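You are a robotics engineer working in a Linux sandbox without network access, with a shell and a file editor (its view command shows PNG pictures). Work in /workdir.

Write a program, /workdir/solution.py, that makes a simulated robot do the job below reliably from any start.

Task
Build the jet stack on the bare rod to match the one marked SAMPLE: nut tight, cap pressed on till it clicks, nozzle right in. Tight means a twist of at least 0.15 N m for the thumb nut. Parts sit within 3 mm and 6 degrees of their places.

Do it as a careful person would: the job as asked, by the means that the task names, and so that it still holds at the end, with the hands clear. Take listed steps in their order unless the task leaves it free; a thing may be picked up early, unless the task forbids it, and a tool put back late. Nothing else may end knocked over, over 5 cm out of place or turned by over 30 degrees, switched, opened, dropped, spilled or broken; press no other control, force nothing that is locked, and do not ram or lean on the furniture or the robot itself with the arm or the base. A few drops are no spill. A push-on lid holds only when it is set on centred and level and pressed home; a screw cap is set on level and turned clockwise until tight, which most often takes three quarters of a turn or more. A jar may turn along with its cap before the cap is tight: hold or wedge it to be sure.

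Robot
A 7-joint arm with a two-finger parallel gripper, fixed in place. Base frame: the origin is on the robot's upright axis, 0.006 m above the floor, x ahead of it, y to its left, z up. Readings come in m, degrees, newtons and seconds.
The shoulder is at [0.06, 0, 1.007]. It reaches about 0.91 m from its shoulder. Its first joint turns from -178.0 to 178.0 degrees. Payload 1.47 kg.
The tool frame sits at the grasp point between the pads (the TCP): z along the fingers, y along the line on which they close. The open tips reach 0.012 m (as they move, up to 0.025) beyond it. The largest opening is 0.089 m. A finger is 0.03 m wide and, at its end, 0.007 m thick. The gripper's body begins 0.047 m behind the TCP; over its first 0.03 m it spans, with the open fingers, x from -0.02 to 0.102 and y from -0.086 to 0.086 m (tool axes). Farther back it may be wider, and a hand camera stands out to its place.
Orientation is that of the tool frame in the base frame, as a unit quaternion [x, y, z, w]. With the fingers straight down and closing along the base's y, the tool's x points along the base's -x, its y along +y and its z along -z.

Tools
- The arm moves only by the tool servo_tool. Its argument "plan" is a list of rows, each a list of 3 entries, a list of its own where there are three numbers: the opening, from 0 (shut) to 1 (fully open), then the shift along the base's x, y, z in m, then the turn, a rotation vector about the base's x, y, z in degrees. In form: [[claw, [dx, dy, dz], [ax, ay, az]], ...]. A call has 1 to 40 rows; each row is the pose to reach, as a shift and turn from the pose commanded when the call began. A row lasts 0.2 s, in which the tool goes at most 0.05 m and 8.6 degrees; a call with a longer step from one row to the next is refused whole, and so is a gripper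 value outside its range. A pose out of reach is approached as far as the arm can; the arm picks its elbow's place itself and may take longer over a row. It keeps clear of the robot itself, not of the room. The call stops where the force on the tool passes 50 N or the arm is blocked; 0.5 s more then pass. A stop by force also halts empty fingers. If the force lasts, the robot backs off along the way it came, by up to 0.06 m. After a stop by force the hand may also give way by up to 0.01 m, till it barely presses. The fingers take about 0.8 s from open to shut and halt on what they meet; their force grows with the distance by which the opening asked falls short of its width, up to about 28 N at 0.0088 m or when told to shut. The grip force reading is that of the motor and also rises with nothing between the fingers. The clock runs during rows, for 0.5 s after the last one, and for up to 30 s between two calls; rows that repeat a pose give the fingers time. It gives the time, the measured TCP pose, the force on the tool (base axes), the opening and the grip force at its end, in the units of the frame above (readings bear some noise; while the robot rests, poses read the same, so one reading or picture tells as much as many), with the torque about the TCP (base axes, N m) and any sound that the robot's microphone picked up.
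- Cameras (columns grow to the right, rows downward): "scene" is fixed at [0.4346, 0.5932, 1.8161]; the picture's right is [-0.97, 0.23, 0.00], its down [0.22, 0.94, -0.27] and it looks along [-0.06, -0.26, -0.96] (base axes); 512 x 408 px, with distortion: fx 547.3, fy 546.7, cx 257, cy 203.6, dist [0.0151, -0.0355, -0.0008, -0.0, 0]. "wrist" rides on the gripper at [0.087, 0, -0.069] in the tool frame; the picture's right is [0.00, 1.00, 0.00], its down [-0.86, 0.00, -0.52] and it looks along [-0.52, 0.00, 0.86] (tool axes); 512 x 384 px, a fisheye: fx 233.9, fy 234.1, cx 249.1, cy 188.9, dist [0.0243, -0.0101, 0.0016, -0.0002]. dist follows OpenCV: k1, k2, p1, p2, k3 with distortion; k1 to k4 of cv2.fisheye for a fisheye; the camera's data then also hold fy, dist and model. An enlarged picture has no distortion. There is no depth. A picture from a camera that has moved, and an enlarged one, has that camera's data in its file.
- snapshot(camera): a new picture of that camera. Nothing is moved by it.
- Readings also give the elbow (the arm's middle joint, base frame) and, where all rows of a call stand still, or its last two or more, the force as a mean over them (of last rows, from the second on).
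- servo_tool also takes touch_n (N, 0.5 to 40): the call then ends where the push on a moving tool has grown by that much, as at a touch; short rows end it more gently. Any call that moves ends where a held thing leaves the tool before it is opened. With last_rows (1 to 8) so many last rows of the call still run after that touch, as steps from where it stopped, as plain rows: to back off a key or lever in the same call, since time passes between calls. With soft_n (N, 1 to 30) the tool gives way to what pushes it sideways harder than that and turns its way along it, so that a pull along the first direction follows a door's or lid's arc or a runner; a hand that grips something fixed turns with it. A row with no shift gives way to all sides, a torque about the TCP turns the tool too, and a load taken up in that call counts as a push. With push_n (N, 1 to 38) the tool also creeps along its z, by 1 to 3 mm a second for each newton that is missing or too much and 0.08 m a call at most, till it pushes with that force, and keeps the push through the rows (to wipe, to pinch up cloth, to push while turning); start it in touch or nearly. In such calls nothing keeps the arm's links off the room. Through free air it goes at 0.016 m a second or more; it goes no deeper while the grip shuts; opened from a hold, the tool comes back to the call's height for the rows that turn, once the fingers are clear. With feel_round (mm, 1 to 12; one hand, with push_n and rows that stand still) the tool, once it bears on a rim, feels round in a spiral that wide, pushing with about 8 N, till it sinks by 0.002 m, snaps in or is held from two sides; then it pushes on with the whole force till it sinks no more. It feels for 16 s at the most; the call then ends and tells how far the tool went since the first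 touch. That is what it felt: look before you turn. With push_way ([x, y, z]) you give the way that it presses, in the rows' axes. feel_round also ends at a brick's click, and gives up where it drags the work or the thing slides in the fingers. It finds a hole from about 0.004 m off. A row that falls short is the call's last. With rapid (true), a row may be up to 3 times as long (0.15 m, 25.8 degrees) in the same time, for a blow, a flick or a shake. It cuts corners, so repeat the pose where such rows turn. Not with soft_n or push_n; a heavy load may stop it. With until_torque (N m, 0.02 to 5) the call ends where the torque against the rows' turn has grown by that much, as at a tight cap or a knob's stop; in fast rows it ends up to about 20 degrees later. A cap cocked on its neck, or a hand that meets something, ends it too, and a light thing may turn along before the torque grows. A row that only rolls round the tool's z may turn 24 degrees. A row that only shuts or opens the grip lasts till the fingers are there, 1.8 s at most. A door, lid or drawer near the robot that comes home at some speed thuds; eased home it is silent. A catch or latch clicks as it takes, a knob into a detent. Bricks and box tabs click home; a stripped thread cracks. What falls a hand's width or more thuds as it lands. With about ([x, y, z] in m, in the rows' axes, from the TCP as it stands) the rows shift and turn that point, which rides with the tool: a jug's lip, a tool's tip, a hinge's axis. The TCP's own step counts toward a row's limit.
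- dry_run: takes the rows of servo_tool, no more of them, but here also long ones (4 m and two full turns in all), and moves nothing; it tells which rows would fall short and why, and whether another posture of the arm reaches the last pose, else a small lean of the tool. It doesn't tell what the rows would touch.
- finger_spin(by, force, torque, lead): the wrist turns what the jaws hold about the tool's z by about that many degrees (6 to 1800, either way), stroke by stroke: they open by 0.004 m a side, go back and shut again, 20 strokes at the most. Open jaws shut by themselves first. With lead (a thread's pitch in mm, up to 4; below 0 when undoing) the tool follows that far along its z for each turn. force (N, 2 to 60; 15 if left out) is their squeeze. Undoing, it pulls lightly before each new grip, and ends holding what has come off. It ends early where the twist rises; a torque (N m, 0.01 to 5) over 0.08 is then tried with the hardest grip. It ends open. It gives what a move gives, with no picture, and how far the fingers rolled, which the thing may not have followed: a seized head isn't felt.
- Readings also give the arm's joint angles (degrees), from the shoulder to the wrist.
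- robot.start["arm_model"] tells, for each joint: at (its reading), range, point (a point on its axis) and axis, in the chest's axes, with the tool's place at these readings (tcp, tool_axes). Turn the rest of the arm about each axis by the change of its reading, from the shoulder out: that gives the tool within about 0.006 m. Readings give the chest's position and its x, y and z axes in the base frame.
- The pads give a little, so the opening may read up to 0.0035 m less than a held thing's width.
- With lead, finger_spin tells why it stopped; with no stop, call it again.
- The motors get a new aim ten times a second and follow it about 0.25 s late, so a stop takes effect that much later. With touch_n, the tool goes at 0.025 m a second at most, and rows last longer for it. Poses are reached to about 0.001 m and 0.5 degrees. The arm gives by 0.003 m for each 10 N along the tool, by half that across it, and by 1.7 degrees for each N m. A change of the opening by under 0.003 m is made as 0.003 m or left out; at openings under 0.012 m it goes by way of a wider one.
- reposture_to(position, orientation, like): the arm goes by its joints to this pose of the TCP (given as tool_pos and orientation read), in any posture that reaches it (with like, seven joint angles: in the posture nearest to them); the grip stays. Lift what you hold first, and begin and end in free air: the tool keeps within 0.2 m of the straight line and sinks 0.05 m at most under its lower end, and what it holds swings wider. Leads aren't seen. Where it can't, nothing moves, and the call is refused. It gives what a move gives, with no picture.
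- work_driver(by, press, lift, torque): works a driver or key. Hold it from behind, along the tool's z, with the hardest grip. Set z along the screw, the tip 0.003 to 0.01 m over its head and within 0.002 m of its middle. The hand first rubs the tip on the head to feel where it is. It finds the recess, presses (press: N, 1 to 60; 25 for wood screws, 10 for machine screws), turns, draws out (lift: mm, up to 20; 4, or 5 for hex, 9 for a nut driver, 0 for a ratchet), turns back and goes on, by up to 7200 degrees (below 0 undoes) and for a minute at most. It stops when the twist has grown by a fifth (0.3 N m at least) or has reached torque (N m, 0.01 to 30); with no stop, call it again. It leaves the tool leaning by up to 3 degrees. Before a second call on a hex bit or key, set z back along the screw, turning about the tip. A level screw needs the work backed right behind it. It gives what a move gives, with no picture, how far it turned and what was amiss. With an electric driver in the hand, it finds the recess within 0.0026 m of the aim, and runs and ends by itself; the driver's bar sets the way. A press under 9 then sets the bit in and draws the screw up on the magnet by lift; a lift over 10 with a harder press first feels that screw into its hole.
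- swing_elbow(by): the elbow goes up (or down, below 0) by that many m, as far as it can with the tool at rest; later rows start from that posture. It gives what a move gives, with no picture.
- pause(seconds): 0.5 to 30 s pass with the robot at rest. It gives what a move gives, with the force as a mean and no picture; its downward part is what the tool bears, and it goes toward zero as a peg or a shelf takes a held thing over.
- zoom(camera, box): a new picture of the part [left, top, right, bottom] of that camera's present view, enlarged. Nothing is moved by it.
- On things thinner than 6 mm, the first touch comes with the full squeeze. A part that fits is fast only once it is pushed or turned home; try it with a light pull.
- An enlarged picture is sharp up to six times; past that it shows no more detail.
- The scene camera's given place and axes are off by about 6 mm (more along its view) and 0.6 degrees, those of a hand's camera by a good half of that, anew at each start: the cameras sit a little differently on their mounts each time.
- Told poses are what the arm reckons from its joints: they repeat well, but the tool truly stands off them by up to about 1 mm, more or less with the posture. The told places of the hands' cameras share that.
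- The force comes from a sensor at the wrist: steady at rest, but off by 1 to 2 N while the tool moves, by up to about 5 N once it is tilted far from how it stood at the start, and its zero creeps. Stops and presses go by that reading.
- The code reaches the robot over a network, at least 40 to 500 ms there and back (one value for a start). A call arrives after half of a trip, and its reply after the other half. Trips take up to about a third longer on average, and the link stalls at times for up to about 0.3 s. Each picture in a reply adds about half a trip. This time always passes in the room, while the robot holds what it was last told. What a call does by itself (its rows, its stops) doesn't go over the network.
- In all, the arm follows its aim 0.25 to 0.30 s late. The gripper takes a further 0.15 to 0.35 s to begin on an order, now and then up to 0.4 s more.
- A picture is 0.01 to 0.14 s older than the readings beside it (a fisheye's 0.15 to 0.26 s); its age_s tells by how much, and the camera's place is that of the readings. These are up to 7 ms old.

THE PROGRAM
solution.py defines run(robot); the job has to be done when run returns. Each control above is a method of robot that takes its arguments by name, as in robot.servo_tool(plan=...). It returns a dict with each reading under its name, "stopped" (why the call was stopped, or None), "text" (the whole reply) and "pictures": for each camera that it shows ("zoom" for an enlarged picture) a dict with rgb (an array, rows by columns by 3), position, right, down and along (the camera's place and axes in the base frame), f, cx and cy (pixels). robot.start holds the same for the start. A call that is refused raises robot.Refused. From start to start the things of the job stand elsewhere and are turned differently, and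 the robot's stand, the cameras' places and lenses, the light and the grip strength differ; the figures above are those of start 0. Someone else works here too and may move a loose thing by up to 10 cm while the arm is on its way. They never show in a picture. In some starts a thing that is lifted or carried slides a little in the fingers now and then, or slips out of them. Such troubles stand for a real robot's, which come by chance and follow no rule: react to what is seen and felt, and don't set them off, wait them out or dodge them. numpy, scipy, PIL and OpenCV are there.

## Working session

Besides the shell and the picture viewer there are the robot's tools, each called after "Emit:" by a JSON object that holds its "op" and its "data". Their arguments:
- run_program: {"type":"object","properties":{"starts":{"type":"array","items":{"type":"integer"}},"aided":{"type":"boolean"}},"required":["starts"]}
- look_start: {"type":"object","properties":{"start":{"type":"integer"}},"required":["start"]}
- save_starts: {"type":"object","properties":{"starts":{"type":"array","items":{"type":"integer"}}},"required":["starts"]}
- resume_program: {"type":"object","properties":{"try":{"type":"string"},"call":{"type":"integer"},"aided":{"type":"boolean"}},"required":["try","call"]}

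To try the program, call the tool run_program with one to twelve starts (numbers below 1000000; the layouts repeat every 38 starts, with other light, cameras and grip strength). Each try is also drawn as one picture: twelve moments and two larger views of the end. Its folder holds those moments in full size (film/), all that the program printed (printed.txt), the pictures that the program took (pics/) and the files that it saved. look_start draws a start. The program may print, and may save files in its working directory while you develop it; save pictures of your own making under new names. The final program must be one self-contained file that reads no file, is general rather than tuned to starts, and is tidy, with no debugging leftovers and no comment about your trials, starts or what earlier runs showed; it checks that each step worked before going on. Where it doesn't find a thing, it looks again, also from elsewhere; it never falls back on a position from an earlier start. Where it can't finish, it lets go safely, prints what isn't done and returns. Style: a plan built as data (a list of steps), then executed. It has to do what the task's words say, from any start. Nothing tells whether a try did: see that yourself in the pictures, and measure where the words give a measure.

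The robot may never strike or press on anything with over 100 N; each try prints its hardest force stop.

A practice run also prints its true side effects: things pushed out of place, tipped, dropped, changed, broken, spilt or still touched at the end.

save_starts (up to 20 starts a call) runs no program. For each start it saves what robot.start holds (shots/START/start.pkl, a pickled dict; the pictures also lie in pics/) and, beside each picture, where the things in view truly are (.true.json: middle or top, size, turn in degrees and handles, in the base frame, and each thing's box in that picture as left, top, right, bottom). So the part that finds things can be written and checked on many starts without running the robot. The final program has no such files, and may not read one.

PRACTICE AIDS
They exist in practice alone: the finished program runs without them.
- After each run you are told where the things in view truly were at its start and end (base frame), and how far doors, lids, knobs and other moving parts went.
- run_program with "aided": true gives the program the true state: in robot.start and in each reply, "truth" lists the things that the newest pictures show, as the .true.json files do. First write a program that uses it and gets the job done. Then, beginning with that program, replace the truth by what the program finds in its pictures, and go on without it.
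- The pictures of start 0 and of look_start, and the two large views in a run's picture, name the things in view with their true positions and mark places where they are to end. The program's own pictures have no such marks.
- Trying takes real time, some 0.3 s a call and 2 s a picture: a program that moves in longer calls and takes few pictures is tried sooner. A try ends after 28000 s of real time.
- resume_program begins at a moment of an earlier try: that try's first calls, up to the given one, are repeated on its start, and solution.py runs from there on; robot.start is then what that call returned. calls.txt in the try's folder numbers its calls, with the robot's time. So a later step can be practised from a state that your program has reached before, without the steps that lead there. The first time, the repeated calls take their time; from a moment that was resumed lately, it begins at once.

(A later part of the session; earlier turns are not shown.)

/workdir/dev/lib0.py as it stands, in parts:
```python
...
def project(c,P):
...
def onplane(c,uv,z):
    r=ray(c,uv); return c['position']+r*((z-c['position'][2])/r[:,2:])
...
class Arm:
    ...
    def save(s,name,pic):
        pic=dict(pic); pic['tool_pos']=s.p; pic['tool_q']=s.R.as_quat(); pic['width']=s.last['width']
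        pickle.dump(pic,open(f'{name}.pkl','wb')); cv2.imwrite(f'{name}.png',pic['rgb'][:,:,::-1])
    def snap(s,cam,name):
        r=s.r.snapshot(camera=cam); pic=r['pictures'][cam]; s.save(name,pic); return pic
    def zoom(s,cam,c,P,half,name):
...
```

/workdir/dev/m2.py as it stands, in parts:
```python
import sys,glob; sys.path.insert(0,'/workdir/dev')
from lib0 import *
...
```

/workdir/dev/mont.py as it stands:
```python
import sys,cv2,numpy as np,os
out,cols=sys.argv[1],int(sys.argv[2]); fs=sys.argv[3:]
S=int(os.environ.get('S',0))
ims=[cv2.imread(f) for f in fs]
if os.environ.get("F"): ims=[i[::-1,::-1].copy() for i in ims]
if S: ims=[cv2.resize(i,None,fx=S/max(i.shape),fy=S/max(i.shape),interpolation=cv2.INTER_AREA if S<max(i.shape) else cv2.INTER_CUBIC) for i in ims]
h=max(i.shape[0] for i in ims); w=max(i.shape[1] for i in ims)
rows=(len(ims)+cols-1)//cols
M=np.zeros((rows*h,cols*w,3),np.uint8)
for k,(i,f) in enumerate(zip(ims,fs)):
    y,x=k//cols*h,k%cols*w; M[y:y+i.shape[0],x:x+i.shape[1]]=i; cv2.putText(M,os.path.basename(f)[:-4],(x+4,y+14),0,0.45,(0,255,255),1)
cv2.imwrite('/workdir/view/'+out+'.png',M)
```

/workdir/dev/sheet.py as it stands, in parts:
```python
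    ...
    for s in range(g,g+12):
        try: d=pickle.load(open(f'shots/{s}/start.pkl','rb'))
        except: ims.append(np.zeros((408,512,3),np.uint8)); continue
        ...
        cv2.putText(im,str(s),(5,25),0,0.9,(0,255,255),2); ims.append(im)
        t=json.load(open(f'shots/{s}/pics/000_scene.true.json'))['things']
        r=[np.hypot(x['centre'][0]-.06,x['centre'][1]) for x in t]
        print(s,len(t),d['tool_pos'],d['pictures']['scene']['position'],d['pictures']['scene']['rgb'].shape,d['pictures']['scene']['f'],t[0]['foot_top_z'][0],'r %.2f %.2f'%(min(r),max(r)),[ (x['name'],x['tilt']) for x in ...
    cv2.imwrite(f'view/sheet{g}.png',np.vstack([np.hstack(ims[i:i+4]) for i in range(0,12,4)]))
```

```bash
cd /workdir/runs/008_start0; ls film; grep -n -i -B1 -A1 stop calls.txt | head -30; ls z_*.png | tr '\n' ' '; python3 - <<'E'
import pickle
for i in range(3):
    c=pickle.load(open(f'z_wide_chimney{i}.pkl','rb')); print(c['tool_pos'],c['tool_q'],c['position'])
E
F=1 S=400 python3 ../../dev/mont.py a 3 w_wide_chimney?.png
```

```text
00_0s.png
01_12s.png
02_28s.png
03_39s.png
04_51s.png
05_68s.png
06_79s.png
07_95s.png
08_109s.png
09_122s.png
10_145s.png
11_153s.png
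z_narrow_chimney0.png z_narrow_chimney1.png z_narrow_chimney2.png z_narrowest_chimney0.png z_narrowest_chimney1.png z_narrowest_chimney2.png z_narrowest_skirt0.png z_narrowest_skirt1.png z_narrowest_skirt2.png z_port0.png z_port1.png z_port2.png z_port20.png z_port21.png z_port22.png z_sample0.png z_sample1.png z_sample2.png z_sample3.png z_splash_ring0.png z_splash_ring1.png z_splash_ring2.png z_thumb_nut0.png z_thumb_nut1.png z_thumb_nut2.png z_wide_chimney0.png z_wide_chimney1.png z_wide_chimney2.png z_wide_skirt0.png z_wide_skirt1.png z_wide_skirt2.png z_widest_chimney0.png z_widest_chimney1.png z_widest_chimney2.png z_widest_skirt0.png z_widest_skirt1.png z_widest_skirt2.png [0.336  0.5789 0.9787] [ 0.93927713 -0.33309828 -0.06401889 -0.05201535] [0.4091 0.5157 1.0347]
[0.3379 0.5781 0.9555] [ 0.94505434 -0.31401806 -0.07000403 -0.05800334] [0.4129 0.5164 1.0119]
[0.3587 0.5582 0.8145] [ 0.9259625  -0.24798996 -0.27498886 -0.073997  ] [0.4551 0.5011 0.8233]
```

View /workdir/runs/008_start0/film.png

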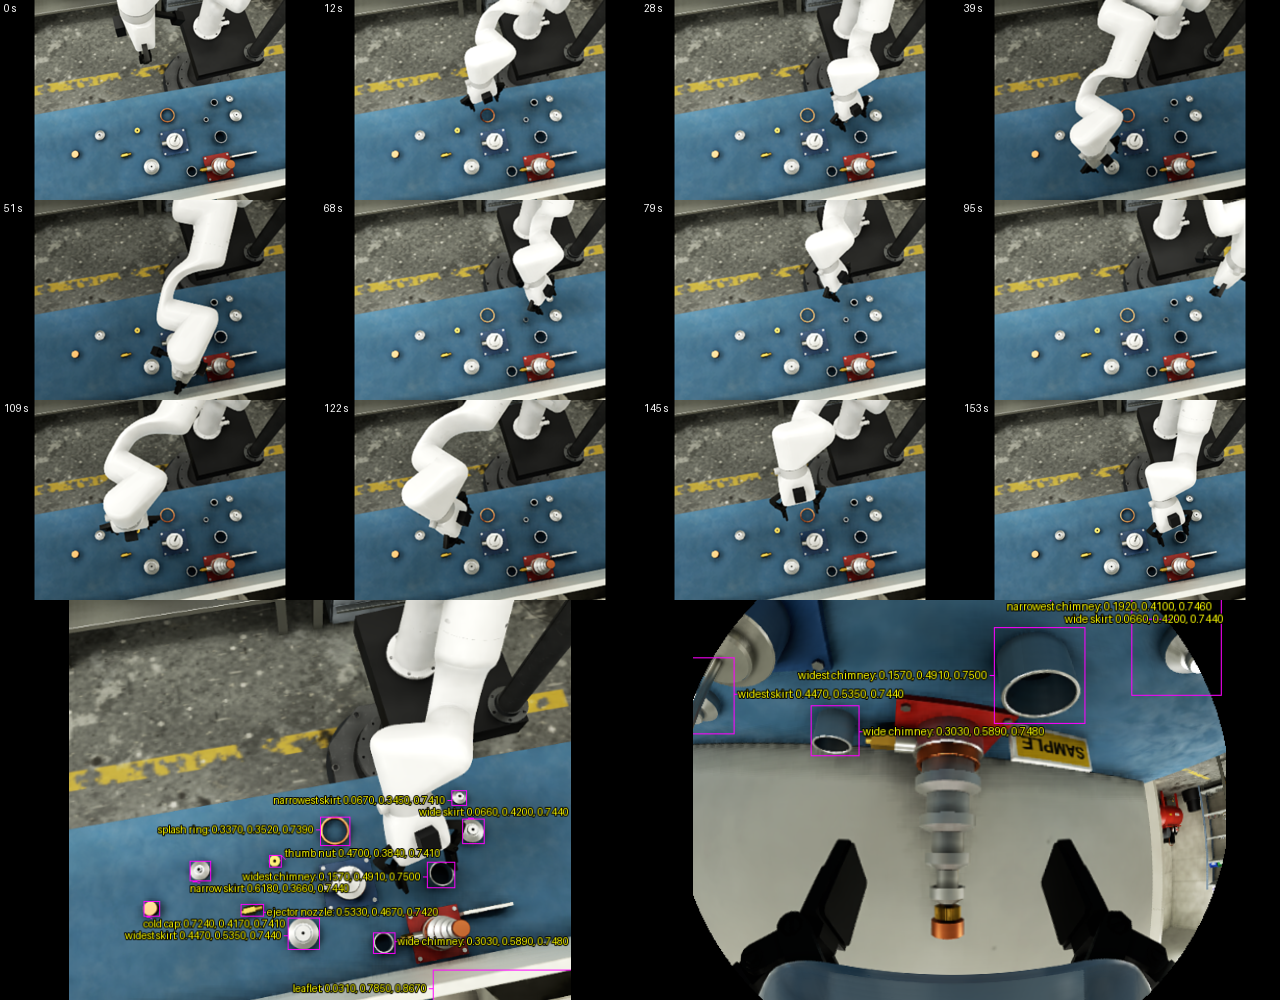

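View /workdir/view/a.png

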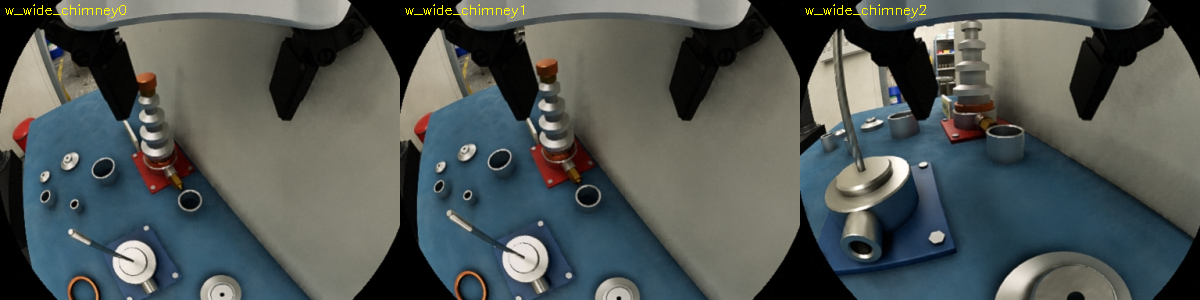

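```bash
cd /workdir; cat > dev/m3.py <<'E'
import sys,json; sys.path.insert(0,'/workdir/dev')
from lib0 import *
from scipy.optimize import least_squares
np.set_printoptions(precision=3,suppress=True,linewidth=160)
ims=[];out={}
for s in range(38):
    d=pickle.load(open(f'shots/{s}/start.pkl','rb')); c=d['pictures']['scene']
    T=json.load(open(f'shots/{s}/pics/000_scene.true.json'))['things']; z=T[0]['foot_top_z'][0]
    P=np.array([t['centre'] for t in T]); B=np.array([t['box'] for t in T]); uv=(B[:,:2]+B[:,2:])/2-.5
    def cam(x):
        R=Rot.from_rotvec(x[:3]); e=dict(c); e['position']=c['position']+x[3:]
        for k in ('right','down','along'): e[k]=R.apply(c[k])
        return e
    x=least_squares(lambda x:np.r_[(project(cam(x),P)-uv).ravel(),x[3:]*30],np.zeros(6)).x
    err=np.linalg.norm(onplane(c,uv,z+.01)[:,:2]-P[:,:2],axis=1).max(); c=cam(x)
    im=c['rgb'].astype(float); r,g,b=im.transpose(2,0,1)
    def blob(m,lo):
        m=cv2.morphologyEx(m.astype(np.uint8),cv2.MORPH_CLOSE,np.ones((9,9))); n,l,st,ce=cv2.connectedComponentsWithStats(m)
        W=onplane(c,ce,z); k=min([i for i in range(1,n) if st[i,4]>lo],key=lambda i:np.linalg.norm(W[i]-P.mean(0)))
        v,u=np.nonzero(l==k); return cv2.minAreaRect(onplane(c,np.c_[u,v],z+.005)[:,:2].astype(np.float32))
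    S,sz,an=blob((r>2.6*g)&(r>40),350); S=np.array(S)
    ns=[np.array([np.cos(a),np.sin(a)]) for a in np.radians(an+np.arange(4)*90)]
    ax=np.linalg.svd(P[:,:2]-P[:,:2].mean(0))[2][1]; ax*=np.sign(ax@S); n=max(ns,key=lambda v:v@ax); t=np.array([n[1],-n[0]])
    X,Y=np.meshgrid(np.arange(-.35,.85,.002),np.arange(.1,-.4,-.002)); W=S+X[...,None]*t+Y[...,None]*n
    m=project(c,np.dstack([W,0*X+z+.008])).astype(np.float32); top=cv2.remap(c['rgb'],m[...,0],m[...,1],cv2.INTER_LINEAR)
    f=np.log(top[...,2]+5.)-np.log(top[...,1]+5.); k=np.ones((49,49)); cv2.circle(k,(24,24),19,0,-1); f=cv2.filter2D(f,-1,k); i,j=np.unravel_index(f.argmax(),f.shape); Bp=W[i,j]
    cv2.circle(top,(int(j),int(i)),3,(255,0,0),-1); cv2.putText(top,str(s),(5,25),0,.8,(255,255,0),2); ims.append(top[:,:,::-1])
    dw=-(P[:,:2]-S)@n; R=np.array([max(t_['size'][0],t_['size'][2]*(t_['tilt']>0))/2 for t_ in T]); D=np.linalg.norm(P[:,None,:2]-P[:,:2],axis=2)-R-R[:,None]+np.eye(12)
    print(s,'camerr %.3f n %.0f S.n %.3f'%(err,np.degrees(np.arctan2(n[1],n[0])),S@n),'rod rel',np.array([(Bp-S)@t,(Bp-S)@n]),'r %.3f az %.0f'%(np.hypot(Bp[0]-.06,Bp[1]),np.degrees(np.arctan2(Bp[1],Bp[0]-.06))),'nearwall %.3f %s'%(dw.min(),T[dw.argmin()]['name']),'front %.3f gap %.3f'%(dw.max(),D.min()),'t %.2f %.2f'%(((P[:,:2]-Bp)@t).min(),((P[:,:2]-Bp)@t).max()))
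    out[s]=dict(S=S,n=n,B=Bp,z=z,T=T)
pickle.dump(out,open('dev/layouts.pkl','wb'))
cv2.imwrite('view/a.png',np.vstack([np.hstack(ims[i:i+3]) for i in range(0,12,3)]))
E
python3 dev/m3.py
```

```text
0 camerr 0.029 n 91 S.n 0.567 rod rel [ 0.138 -0.108] r 0.538 az 59 nearwall -0.018 wide chimney front 0.223 gap 0.036 t -0.27 0.39
1 camerr 0.010 n -16 S.n 0.582 rod rel [ 0.158 -0.092] r 0.449 az -32 nearwall -0.057 narrow skirt front 0.305 gap 0.037 t -0.33 0.39
2 camerr 0.012 n 59 S.n 0.698 rod rel [ 0.138 -0.11 ] r 0.563 az 51 nearwall 0.089 wide skirt front 0.286 gap 0.046 t -0.29 0.36
3 camerr 0.016 n 39 S.n 0.590 rod rel [ 0.16 -0.08] r 0.465 az 44 nearwall -0.041 cold cap front 0.276 gap 0.039 t -0.28 0.28
4 camerr 0.012 n 43 S.n 0.734 rod rel [0.762 0.   ] r 1.010 az -4 nearwall 0.035 widest chimney front 0.258 gap 0.030 t -0.92 -0.19
5 camerr 0.019 n 32 S.n 0.645 rod rel [ 0.14  -0.126] r 0.470 az 28 nearwall -0.022 narrow chimney front 0.275 gap 0.045 t -0.41 0.42
6 camerr 0.009 n 43 S.n 0.798 rod rel [ 0.16 -0.12] r 0.645 az 32 nearwall -0.036 narrowest chimney front 0.264 gap 0.040 t -0.44 0.37
7 camerr 0.018 n 58 S.n 0.592 rod rel [ 0.146 -0.098] r 0.465 az 64 nearwall -0.020 widest skirt front 0.272 gap 0.034 t -0.35 0.33
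8 camerr 0.010 n 46 S.n 0.654 rod rel [ 0.154 -0.126] r 0.502 az 32 nearwall 0.053 cold cap front 0.293 gap 0.030 t -0.28 0.39
9 camerr 0.025 n 33 S.n 0.629 rod rel [ 0.816 -0.182] r 0.742 az -24 nearwall -0.014 narrow skirt front 0.275 gap 0.040 t -1.00 -0.27
10 camerr 0.005 n -5 S.n 0.706 rod rel [ 0.148 -0.128] r 0.531 az -18 nearwall -0.007 ejector nozzle front 0.301 gap 0.060 t -0.31 0.38
11 camerr 0.016 n 3 S.n 0.774 rod rel [ 0.146 -0.126] r 0.588 az 1 nearwall -0.010 ejector nozzle front 0.284 gap 0.032 t -0.31 0.43
12 camerr 0.025 n 54 S.n 0.726 rod rel [ 0.156 -0.126] r 0.566 az 58 nearwall -0.037 narrowest skirt front 0.247 gap 0.031 t -0.33 0.35
13 camerr 0.005 n 30 S.n 0.711 rod rel [ 0.154 -0.122] r 0.537 az 29 nearwall -0.024 widest skirt front 0.264 gap 0.036 t -0.37 0.35
14 camerr 0.021 n 38 S.n 0.747 rod rel [ 0.146 -0.104] r 0.599 az 32 nearwall -0.046 widest chimney front 0.247 gap 0.028 t -0.24 0.32
15 camerr 0.022 n 57 S.n 0.614 rod rel [ 0.066 -0.108] r 0.476 az 52 nearwall -0.005 wide chimney front 0.257 gap 0.035 t -0.27 0.35
16 camerr 0.016 n 47 S.n 0.671 rod rel [ 0.142 -0.126] r 0.507 az 41 nearwall -0.006 narrowest chimney front 0.306 gap 0.032 t -0.24 0.32
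17 camerr 0.017 n 50 S.n 0.707 rod rel [ 0.154 -0.124] r 0.553 az 40 nearwall -0.027 widest chimney front 0.252 gap 0.025 t -0.29 0.35
18 camerr 0.020 n 51 S.n 0.714 rod rel [ 0.158 -0.124] r 0.552 az 51 nearwall -0.006 cold cap front 0.264 gap 0.032 t -0.37 0.43
19 camerr 0.016 n 51 S.n 0.800 rod rel [ 0.154 -0.114] r 0.651 az 56 nearwall 0.000 widest chimney front 0.255 gap 0.032 t -0.24 0.37
20 camerr 0.020 n 35 S.n 0.672 rod rel [ 0.152 -0.122] r 0.508 az 25 nearwall 0.003 widest skirt front 0.308 gap 0.034 t -0.41 0.39
21 camerr 0.011 n -16 S.n 0.662 rod rel [ 0.156 -0.124] r 0.536 az 10 nearwall -0.021 narrow skirt front 0.282 gap 0.033 t -0.32 0.39
22 camerr 0.019 n 38 S.n 0.767 rod rel [ 0.154 -0.1  ] r 0.624 az 45 nearwall -0.025 narrowest skirt front 0.294 gap 0.026 t -0.38 0.39
23 camerr 0.016 n 51 S.n 0.635 rod rel [ 0.158 -0.122] r 0.475 az 52 nearwall 0.012 ejector nozzle front 0.260 gap 0.023 t -0.32 0.37
24 camerr 0.019 n 34 S.n 0.619 rod rel [ 0.156 -0.122] r 0.449 az 29 nearwall 0.022 narrow skirt front 0.270 gap 0.035 t -0.39 0.31
25 camerr 0.013 n 42 S.n 0.683 rod rel [ 0.154 -0.126] r 0.525 az 29 nearwall 0.026 widest chimney front 0.289 gap 0.038 t -0.30 0.44
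26 camerr 0.024 n 56 S.n 0.769 rod rel [ 0.156 -0.13 ] r 0.605 az 57 nearwall 0.012 ejector nozzle front 0.329 gap 0.028 t -0.30 0.40
27 camerr 0.011 n 121 S.n 0.260 rod rel [0.822 0.064] r 0.578 az 69 nearwall -0.304 wide skirt front 0.142 gap 0.049 t -0.41 0.21
28 camerr 0.006 n 52 S.n 0.722 rod rel [ 0.136 -0.11 ] r 0.580 az 44 nearwall -0.052 wide skirt front 0.288 gap 0.046 t -0.27 0.36
29 camerr 0.025 n 40 S.n 0.689 rod rel [ 0.152 -0.092] r 0.557 az 32 nearwall -0.033 wide chimney front 0.283 gap 0.028 t -0.28 0.48
30 camerr 0.019 n 27 S.n 0.614 rod rel [ 0.16 -0.09] r 0.476 az 36 nearwall -0.032 widest chimney front 0.248 gap 0.039 t -0.22 0.38
31 camerr 0.015 n 35 S.n 0.683 rod rel [ 0.152 -0.124] r 0.526 az 20 nearwall 0.022 narrowest chimney front 0.269 gap 0.042 t -0.28 0.43
32 camerr 0.008 n 42 S.n 0.753 rod rel [ 0.152 -0.122] r 0.596 az 31 nearwall 0.006 narrowest skirt front 0.306 gap 0.039 t -0.29 0.38
33 camerr 0.010 n 36 S.n 0.640 rod rel [ 0.152 -0.128] r 0.532 az 66 nearwall -0.020 wide chimney front 0.265 gap 0.041 t -0.39 0.45
34 camerr 0.011 n 42 S.n 0.683 rod rel [ 0.154 -0.122] r 0.518 az 37 nearwall 0.061 thumb nut front 0.296 gap 0.029 t -0.36 0.44
35 camerr 0.016 n 35 S.n 0.740 rod rel [ 0.154 -0.128] r 0.570 az 26 nearwall 0.032 narrow skirt front 0.302 gap 0.037 t -0.38 0.35
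36 camerr 0.015 n 33 S.n 0.746 rod rel [ 0.158 -0.114] r 0.583 az 29 nearwall 0.005 cold cap front 0.266 gap 0.028 t -0.29 0.43
37 camerr 0.006 n 50 S.n 0.760 rod rel [ 0.132 -0.136] r 0.586 az 48 nearwall 0.009 wide chimney front 0.303 gap 0.041 t -0.23 0.39
```

View /workdir/view/a.png

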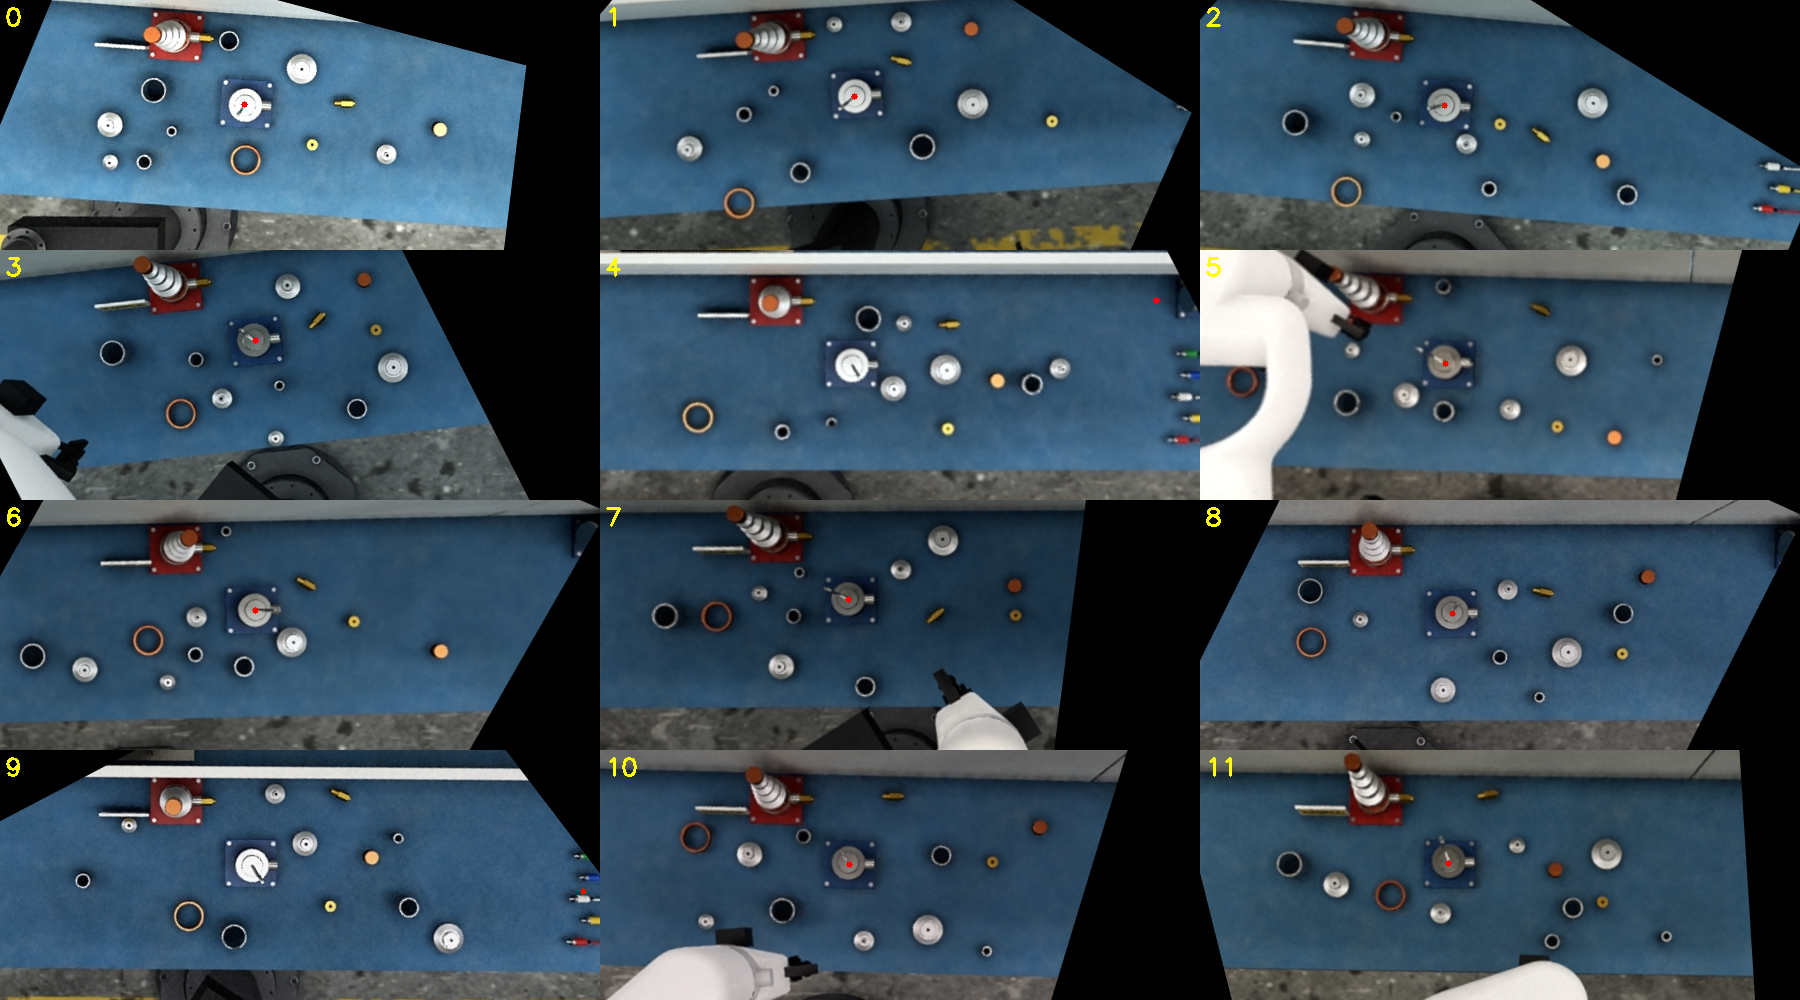

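```bash
mkdir -p /workdir/src; cd /workdir; cat > src/00_head.py <<'E'
"""Builds the jet stack on the bare rod so that it matches the sample.

Lengths are in metres and angles in degrees, except for the drawings of the
parts and of the hand, which are in millimetres.
"""
from dataclasses import dataclass

import cv2
import numpy as np
from scipy.optimize import least_squares
from scipy.sparse.csgraph import dijkstra
from scipy.spatial.transform import Rotation

MM = 1e-3
X, Y, Z = np.eye(3)


class Trouble(Exception):
    """A step did not work, and may be tried again."""


# ---------------------------------------------------------------- geometry

def unit(v):
    v = np.asarray(v, float)
    return v / (np.linalg.norm(v, axis=-1, keepdims=True) + 1e-15)


def turn(axis, degrees):
    return Rotation.from_rotvec(unit(axis) * np.radians(degrees)).as_matrix()


def rotvec(matrix):
    return Rotation.from_matrix(matrix).as_rotvec(degrees=True)


def angle(a, b):
    return np.degrees(np.arccos(np.clip(unit(a) @ unit(b), -1, 1)))


def swing(a, b):
    """The least turn that takes direction a to direction b."""
    return turn(np.cross(a, b), angle(a, b))


def heading(v):
    return np.degrees(np.arctan2(v[1], v[0]))


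def flat(v):
    return np.asarray(v, float) * (1, 1, 0)


def apart(a, b):
    """Distance as seen from above."""
    return np.linalg.norm(flat(a - b), axis=-1)


class Pose:
    """A place p and axes R. pose @ other chains poses, pose(points) maps points."""

    def __init__(self, p=(0, 0, 0), R=np.eye(3)):
        self.p, self.R = np.array(p, float), np.array(R, float)

    def __call__(self, points):
        return np.asarray(points) @ self.R.T + self.p

    def __matmul__(self, other):
        return Pose(self(other.p), self.R @ other.R)

    def __add__(self, shift):
        return Pose(self.p + shift, self.R)

    @property
    def inv(self):
        return Pose(-self.p @ self.R, self.R.T)

    @property
    def axis(self):
        return self.R[:, 2]

    def nudged(self, twist):
        """Shifted by twist[:3] and turned in place by twist[3:] (radians)."""
        return Pose(self.p + twist[:3], Rotation.from_rotvec(twist[3:]).as_matrix() @ self.R)

E
cat > src/10_shape.py <<'E'

# ---------------------------------------------------------------- shapes

class Body:
    """A section (radius, height) swept round an axis: round, or with flat sides."""
    CELL = 0.1 * MM

    def __init__(self, section, sides=0, pose=Pose()):
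        self.section, self.sides, self.pose = np.array(section, float) * MM, sides, pose
        cells = np.round(self.section / self.CELL).astype(np.int32) + (0, 4)
        solid = np.zeros(cells.max(0)[::-1] + 4, np.uint8)
        cv2.fillPoly(solid, [cells], 1)
        self.solid = cv2.erode(solid, np.ones((5, 5), np.uint8)) > 0

    def outline(self, a):
        """Points of the cross-section of radius 1 at the angles a, and its direction there."""
        face, scale = a, np.ones_like(a)
        if self.sides:
            step = 2 * np.pi / self.sides
            face = np.round(a / step) * step
            scale = 1 / np.cos(a - face)
        return (np.c_[scale * np.cos(a), scale * np.sin(a), 0 * a],
                np.c_[-np.sin(face), np.cos(face), 0 * a])

    def contains(self, points):
        x, y, z = np.moveaxis(self.pose.inv(points), -1, 0)
        r = np.hypot(x, y)
        if self.sides:
            step = 2 * np.pi / self.sides
            r = r * np.cos((np.arctan2(y, x) + step / 2) % step - step / 2)
        rows, cols = self.solid.shape
        return self.solid[np.clip(z / self.CELL + 4.5, 0, rows - 1).astype(int),
                          np.minimum(r / self.CELL + 0.5, cols - 1).astype(int)]

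    def edges(self, eye, gap):
        """Points, about gap apart, on rims, ridges and outlines as seen from eye."""
        eye = self.pose.inv(eye)
        points, ways = [], []
        for (r, z), (r2, z2) in zip(self.section, np.roll(self.section, -1, 0)):
            if r == 0:
                continue
            count = 12 * int(np.ceil(2 * np.pi * r / gap / 12))
            rim, way = self.outline((np.arange(count) + 0.5) * 2 * np.pi / count)
            points.append(rim * r + Z * z)
            ways.append(way)
            if z == z2 or r2 == 0:
                continue
            if self.sides:
                angles = (np.arange(self.sides) + 0.5) * 2 * np.pi / self.sides
            else:
                cosine = (r + (r2 - r) * (eye[2] - z) / (z2 - z)) / (np.hypot(*eye[:2]) + 1e-9)
                if abs(cosine) > 0.98:
                    continue
                angles = np.arctan2(eye[1], eye[0]) + np.arccos(cosine) * np.array([-1, 1])
            count = int(np.hypot(r2 - r, z2 - z) / gap)
            for out in self.outline(angles)[0]:
                line = out * (r2 - r) + Z * (z2 - z)
                points.append(out * r + Z * z + np.outer((np.arange(count) + 0.5) / max(count, 1), line))
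                ways.append(np.tile(unit(line), (count, 1)))
        return self.pose(np.vstack(points)), np.vstack(ways) @ self.pose.R.T


class Shape:
    """A rigid thing made of bodies."""
    SIGHT = np.r_[0.4:4:0.4, 4:20:1, 20:70:2] * MM

    def __init__(self, *bodies):
        self.bodies = bodies

    def contains(self, points):
        return np.any([body.contains(points) for body in self.bodies], axis=0)

    def edges(self, eye, gap):
        """The edge points that the thing itself leaves in sight, and their directions."""
        points, ways = map(np.vstack, zip(*(body.edges(eye, gap) for body in self.bodies)))
        sight = points[:, None] + unit(eye - points)[:, None] * self.SIGHT[:, None]
        seen = ~self.contains(sight).any(1)
        return points[seen], ways[seen]

E
cat > src/30_view.py <<'E'

# ---------------------------------------------------------------- pictures

class View:
    """A picture with the pose (right, down, along) and the lens of its camera."""

    def __init__(self, picture, correction=Pose()):
        self.rgb = np.asarray(picture["rgb"], np.float32)
        axes = np.c_[picture["right"], picture["down"], picture["along"]]
        self.told = Pose(picture["position"], Rotation.from_matrix(axes).as_matrix())
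        self.pose = self.told @ correction
        self.focal = np.array([picture["f"], picture.get("fy", picture["f"])])
        self.centre = np.array([picture["cx"], picture["cy"]])
        self.fisheye = picture.get("model") == "fisheye"
        self.dist = np.asarray(picture.get("dist", np.zeros(5)), float)
        self.size = np.array(self.rgb.shape[1::-1])
        self.hides = None

    def project(self, points, pose=None):
        x, y, z = np.moveaxis((pose or self.pose).inv(points), -1, 0)
        k = self.dist
        if self.fisheye:
            r = np.hypot(x, y) + 1e-12
            a = np.minimum(np.arctan2(r, z), 1.7)
            scale = a * np.polyval([k[3], k[2], k[1], k[0], 1], a * a) / r
            x, y = x * scale, y * scale
        else:
            x, y = x / np.maximum(z, 1e-3), y / np.maximum(z, 1e-3)
            r2 = np.minimum(x * x + y * y, 1)
            scale = np.polyval([k[4], k[1], k[0], 1], r2)
            x, y = (x * scale + 2 * k[2] * x * y + k[3] * (r2 + 2 * x * x),
                    y * scale + 2 * k[3] * x * y + k[2] * (r2 + 2 * y * y))
        return np.stack([x, y], -1) * self.focal + self.centre

    def shows(self, points, border=3):
        """Which points lie in the picture and not behind the hand."""
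        pixels = self.project(points)
        inside = ((pixels >= border) & (pixels < self.size - border)).all(-1)
        return inside & ~self.hides(points) if self.hides else inside

    def pixel_size(self, point):
        return max(self.pose.inv(point)[2], 0.03) / self.focal[0]

    def colours(self, points):
        return sample(self.rgb, self.project(points))


def sample(image, pixels):
    grid = np.clip(pixels, -9, 9999).reshape(len(pixels), -1, 2).astype(np.float32)
    values = cv2.remap(image, grid, None, cv2.INTER_LINEAR, borderMode=cv2.BORDER_REPLICATE)
    return values.reshape(pixels.shape[:-1] + image.shape[2:])


class Trace:
    """A shape's edges laid over a picture, with the picture's contrast across each of them."""
    STEP = 0.5

    def __init__(self, view, shape, pose, reach):
        self.view = view
        gap = max(5 * view.pixel_size(pose.p), 0.6 * MM)
        points, ways = shape.edges(pose.inv(view.pose.p), gap)
        seen = view.shows(pose(points))
        self.points, ways = points[seen], ways[seen]
        if len(self.points) < 12:
            raise Trouble("the camera does not see enough")
        self.pixels = view.project(pose(self.points))
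        along = view.project(pose(self.points + ways * 1e-4)) - self.pixels
        self.length = np.minimum(np.linalg.norm(along, axis=1) * view.pixel_size(pose.p) / 1e-4, 1)
        along = unit(along)
        self.normals = along[:, ::-1] * (1, -1)
        self.offsets = np.arange(-reach - 4, reach + 4.1, self.STEP)
        line = self.pixels[:, None] + self.normals[:, None] * self.offsets[:, None]
        image = cv2.GaussianBlur(view.rgb, (0, 0), 0.8)
        colour = np.mean([sample(image, line + along[:, None] * s) for s in (-2, -1, 0, 1, 2)], 0)
        slope = np.linalg.norm(np.gradient(colour, self.STEP, axis=1), axis=2)
        left, right = np.roll(slope, 1, 1), np.roll(slope, -1, 1)
        contrast = slope / (colour.mean(2) + 40)
        self.strength = ((slope > left) & (slope >= right)) * contrast ** 2 / (contrast ** 2 + 0.05 ** 2)
        self.strength[:, [0, -1]] = 0
        bend = np.minimum(left - 2 * slope + right, -1e-6)
        self.peaks = self.offsets + self.STEP * np.clip(0.5 * (left - right) / bend, -1, 1)

    def across(self, pose, camera=None):
        """How far each edge point moves across its edge, in pixels, with the shape at pose."""
        return ((self.view.project(pose(self.points), camera) - self.pixels) * self.normals).sum(1)

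    def nearest(self, across, blur):
        """The picture's best edge near each point, and how well it supports that point."""
        support = self.strength * np.exp(-0.5 * ((self.peaks - across[:, None]) / blur) ** 2)
        best = np.arange(len(across)), support.argmax(1)
        return self.peaks[best], support[best] * self.length

    def supports(self, across, blur):
        """The summed support for each row of across."""
        span = np.arange(-int(4 * blur), int(4 * blur) + 1)
        padded = np.pad(self.strength, ((0, 0), (len(span), len(span))))
        table = np.max([np.roll(padded, s, 1) * np.exp(-0.5 * (s * self.STEP / blur) ** 2) for s in span], 0)
        cells = np.clip((across - self.offsets[0]) / self.STEP + len(span) + 0.5, 0, table.shape[1] - 1)
        return table[np.arange(len(table)), cells.astype(int)] @ self.length

E
cat > dev/geo.py <<'E'
import pickle,glob,sys
for f in ('00_head','10_shape','30_view'): exec(open(f'/workdir/src/{f}.py').read())
np.set_printoptions(precision=2,suppress=True,linewidth=170)
CORR=Pose().nudged(np.array([-1.24,.55,5.44,.12,1.31,-.33])*1e-3)
try: CORR=Pose().nudged(np.load('/workdir/dev/corr0.npy'))
except Exception: pass
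def V(r,n): return View(pickle.load(open(glob.glob(f'/workdir/runs/{r:03d}_*/{n}.pkl')[0],'rb')),CORR)
def draw(v,shape,pose,gap=None,k=1):
    P,_=shape.edges(pose.inv(v.pose.p),gap or 9*v.pixel_size(pose.p)); im=cv2.resize(v.rgb[:,:,::-1].astype(np.uint8),None,fx=k,fy=k,interpolation=cv2.INTER_CUBIC)
    for u in (v.project(pose(P))+.5)*k-.5: cv2.circle(im,tuple(np.round(np.clip(u,-99,9999)*16).astype(int)),10,(0,255,0),-1,cv2.LINE_AA,4)
    return im[::-1,::-1].copy()
def sheet(ims,cols,name='a',S=None):
    if S: ims=[cv2.resize(i,(S,int(S*ims[0].shape[0]/ims[0].shape[1])),interpolation=cv2.INTER_AREA) for i in ims]
    ims=ims+[ims[0]*0]*(-len(ims)%cols); cv2.imwrite(f'/workdir/view/{name}.png',np.vstack([np.hstack(ims[i:i+cols]) for i in range(0,len(ims),cols)]))
def geofit(views,build,x0,free=None,blurs=(8,6,4,3,2,1.5,1,1,.8),handeye=False,jit=0.08):
    """build(x)->(shape,pose); x in mm. Each view may shift a little."""
    x=np.array(x0,float); free=list(range(len(x))) if free is None else free; nv=len(views); sh=np.zeros((nv,3)); he=np.r_[CORR.p,np.radians(rotvec(CORR.R))]*1e3
    def cam(i,sh,he): return (views[i].told@Pose().nudged(he*1e-3))+sh*1e-3
    for b in blurs:
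        s,p=build(x); alt=[]
        for j in free:
            y=x.copy(); y[j]+=1e-4; alt.append(build(y))
        Js=[];rs=[];sup=[]
        for i,v in enumerate(views):
            v.pose=cam(i,sh[i],he)
            try: t=Trace(v,s,p,int(3*b))
            except Trouble: continue
            gap=max(5*v.pixel_size(p.p),.6*MM); eye=p.inv(v.pose.p)
            allp=lambda s:np.vstack([bd.edges(eye,gap)[0] for bd in s.bodies])
            A=allp(s); D={tuple(a):k for k,a in enumerate(A)}; idx=[D[tuple(a)] for a in t.points]
            J=np.zeros((len(idx),len(free)+3*nv+6))
            for k,(s2,p2) in enumerate(alt):
                A2=allp(s2); A2=A2 if len(A2)==len(A) else A
                J[:,k]=((v.project(p2(A2[idx]))-t.pixels)*t.normals).sum(1)/1e-4
            for k in range(3): J[:,len(free)+3*i+k]=t.across(p,cam(i,sh[i]+np.eye(3)[k]*1e-3,he))/1e-3
            if handeye:
                for k in range(6): J[:,-6+k]=t.across(p,cam(i,sh[i],he+np.eye(6)[k]*1e-3))/1e-3
            r,w=t.nearest(np.zeros(len(idx)),b); sup.append(w.sum()/t.length.sum()); w=np.sqrt(w)/b/3
            Js.append(J*w[:,None]); rs.append(r*w)
        pr=np.r_[[0.01 if j<3 else (b>2.5)*20+.5 for j in free],np.ones(3*nv)/jit,np.ones(6)*.1]
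        d=np.linalg.lstsq(np.vstack(Js+[np.diag(pr)]),np.r_[np.concatenate(rs),np.zeros(len(free)),-sh.ravel()/jit,np.zeros(6)],rcond=None)[0]
        x[free]+=d[:len(free)]; sh+=d[len(free):-6].reshape(-1,3); he+=d[-6:]
    for i,v in enumerate(views): v.pose=cam(i,sh[i],he)
    return x,sh,he,np.array(sup)
E
cat > dev/g1.py <<'E'
exec(open('/workdir/dev/geo.py').read())
def build(x):
    yaw,R,H,c,r,h,c2,rr,top,tr,tc,pz,pr,pl,pc,hr,hc,bo,bz,br,pw,ph=x[3:]
    side=Pose((0,0,pz*MM),turn(Y,90))
    return Shape(Body([(0,ph),(R,ph),(R,H-c),(R-c,H),(r,H),(r,h-c2),(r-c2,h),(rr,h),(rr,top-tc),(tr,top),(0,top)]),
      Body([(0,30),(pr,30),(pr,pl-pc),(pr-pc,pl),(hr+hc,pl),(hr,pl-hc),(hr,31),(0,31)],0,side),
      Body([(0,0),(pw,0),(pw,ph),(0,ph)],4),
      *[Body([(0,ph),(br,ph),(br,bz),(0,bz)],6,Pose((i*bo*MM,j*bo*MM,0))) for i in (-1,1) for j in (-1,1)]),Pose(x[:3]*MM,turn(Z,yaw))
names='x y z yaw,R,H,c,r,h,c2,rr,top,tr,tc,pz,pr,pl,pc,hr,hc,bo,bz,br,pw,ph'.replace(',',' ').split()
x=np.array([337.14,459.62,734,-3.5,34,32,1,21.5,38,1.5,3,181,1.8,2,21,10,50,.5,5.2,1.3,44,8.8,4,52,6])
if __name__=='__main__':
    vs=[V(7,'c06_b'),V(7,'c14_b'),V(7,'c03_t'),V(7,'c18_b'),V(8,'z_port2'),V(8,'z_port22')]
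    sheet([draw(v,*build(x)) for v in vs],3)
E
python3 dev/g1.py
```

```text
(no output)
```

View /workdir/view/a.png

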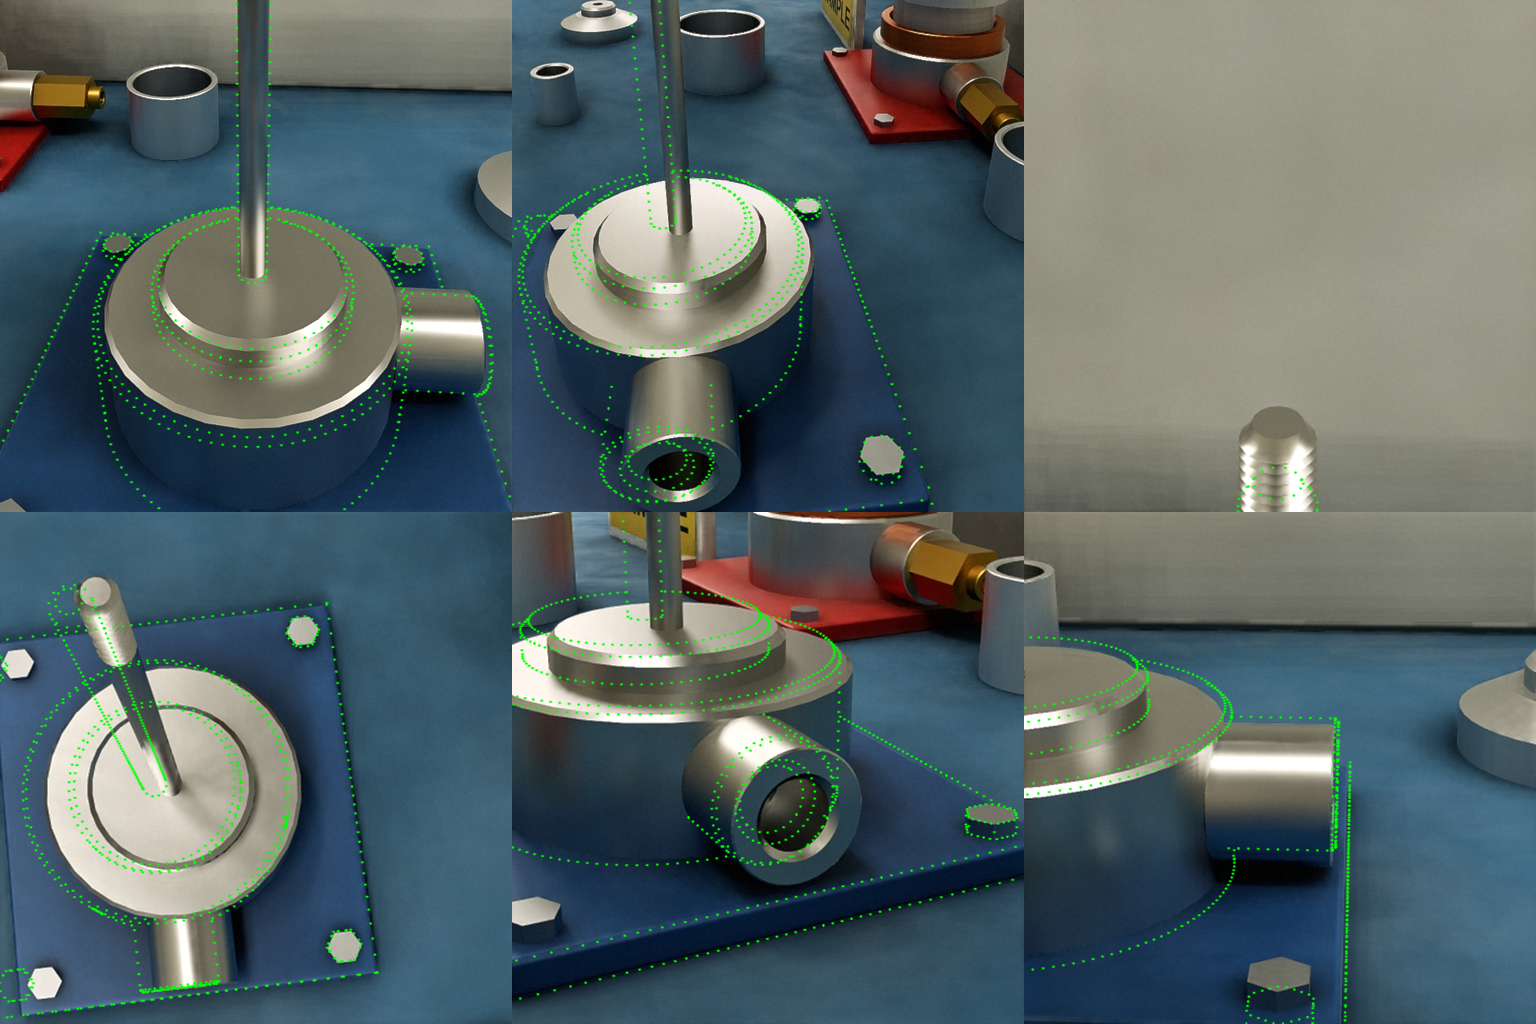

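```bash
cd /workdir; cat > dev/g1.py <<'E'
exec(open('/workdir/dev/geo.py').read())
def build(x):
    yaw,R,H,c,r,h,c2,rr,top,tr,tc,pz,pr,pl,pc,hr,hc,bo,bz,br,by,ph=x[3:]
    side=Pose((0,0,pz*MM),turn(Y,90))
    return Shape(Body([(0,ph),(R,ph),(R,H-c),(R-c,H),(r,H),(r,h-c2),(r-c2,h),(rr,h),(rr,top-tc),(tr,top),(0,top)]),
      Body([(0,30),(pr,30),(pr,pl-pc),(pr-pc,pl),(hr+hc,pl),(hr,pl-hc),(hr,31),(0,31)],0,side),
      *[Body([(0,ph),(br,ph),(br,bz),(0,bz)],6,Pose((i*bo*MM,j*by*MM,0))) for i in (-1,1) for j in (-1,1)]),Pose(x[:3]*MM,turn(Z,yaw))
names='x y z yaw,R,H,c,r,h,c2,rr,top,tr,tc,pz,pr,pl,pc,hr,hc,bo,bz,br,by,ph'.replace(',',' ').split()
x=np.array([337.4,464.6,734,-3.5,34,32,1,21.5,37,1.5,3,181,1.9,2,20,10,50,.5,5.2,1.3,44,9,4,39,6])
if __name__=='__main__':
    fs=sorted(glob.glob('/workdir/runs/007_start0/c*_[bt].pkl'))
    vb=[V(7,f[-9:-4]) for f in fs if f[-5]=='b']+[V(8,'z_port'+k) for k in ('0','1','2','20','21','22')]; vt=[V(7,f[-9:-4]) for f in fs if f[-5]=='t']
    x,sh,he,sup=geofit(vb[::2],build,x,[0,1,2,3,23],blurs=(10,8,6,4,3),jit=.02); print(x,sup)
    x,sh,he,sup=geofit(vt[::2],build,x,[11],blurs=(10,8,6,4,3),jit=.02); print(x,sup)
    x,sh,he,sup=geofit(vb+vt,build,x,blurs=(6,4,3,2.4,2,2,1.5,1.5,1,1,.8),handeye=True)
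    print(dict(zip(names,x.round(2).tolist())),he,sh.std(0),sup); np.save('/workdir/dev/corr0.npy',he*1e-3); CORR=Pose().nudged(he*1e-3)
    vs=[V(7,'c06_b'),V(7,'c14_b'),V(7,'c03_t'),V(7,'c18_b'),V(8,'z_port2'),V(8,'z_port22')]
    sheet([draw(v,*build(x)) for v in vs],3)
E
time python3 dev/g1.py
```

```text
[337.25 463.93 732.72  -3.51  34.    32.     1.    21.5   37.     1.5    3.   181.     1.9    2.    20.    10.    50.     0.5    5.2    1.3   44.     9.     4.    39.3
   6.  ] [0.6  0.59 0.62 0.56 0.6  0.53 0.6  0.58 0.64 0.66 0.68 0.66 0.67 0.67 0.65 0.64 0.59 0.57 0.63 0.55 0.52 0.51]
[337.25 463.93 732.72  -3.51  34.    32.     1.    21.5   37.     1.5    3.   181.02   1.9    2.    20.    10.    50.     0.5    5.2    1.3   44.     9.     4.    39.3
   6.  ] [0.56 0.38 0.69 0.52 0.43 0.73 0.55 0.69 0.54 0.64 0.61 0.77 0.59 0.77 0.76 0.59 0.69]
{'x': 337.25, 'y': 463.7, 'z': 732.69, 'yaw': -3.53, 'R': 32.91, 'H': 30.98, 'c': 1.0, 'r': 21.05, 'h': 36.98, 'c2': 1.5, 'rr': 2.91, 'top': 180.81, 'tr': 1.85, 'tc': 1.73, 'pz': 19.2, 'pr': 10.81, 'pl': 49.96, 'pc': 0.05, 'hr': 5.69, 'hc': 1.08, 'bo': 43.98, 'bz': 10.03, 'br': 3.97, 'by': 39.98, 'ph': 7.03} [-1.39  0.44  5.61 -0.46  1.61  0.49] [0.09 0.07 0.04] [0.63 0.66 0.67 0.66 0.73 0.7  0.69 0.71 0.67 0.73 0.67 0.71 0.73 0.8  0.68 0.72 0.72 0.72 0.69 0.69 0.71 0.72 0.73 0.74 0.7  0.75 0.68 0.76 0.76 0.77 0.75 0.71 0.75
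 0.67 0.67 0.7  0.75 0.67 0.64 0.63 0.66 0.64 0.68 0.53 0.33 0.51 0.38 0.28 0.26 0.32 0.27 0.4  0.3  0.45 0.55 0.48 0.45 0.53 0.51 0.62 0.48 0.66 0.5  0.67 0.7  0.52
 0.71 0.54 0.42 0.65 0.51 0.25 0.55 0.33 0.46 0.54 0.48]
real	1m26.295s
user	1m29.401s
sys	0m1.388s
```

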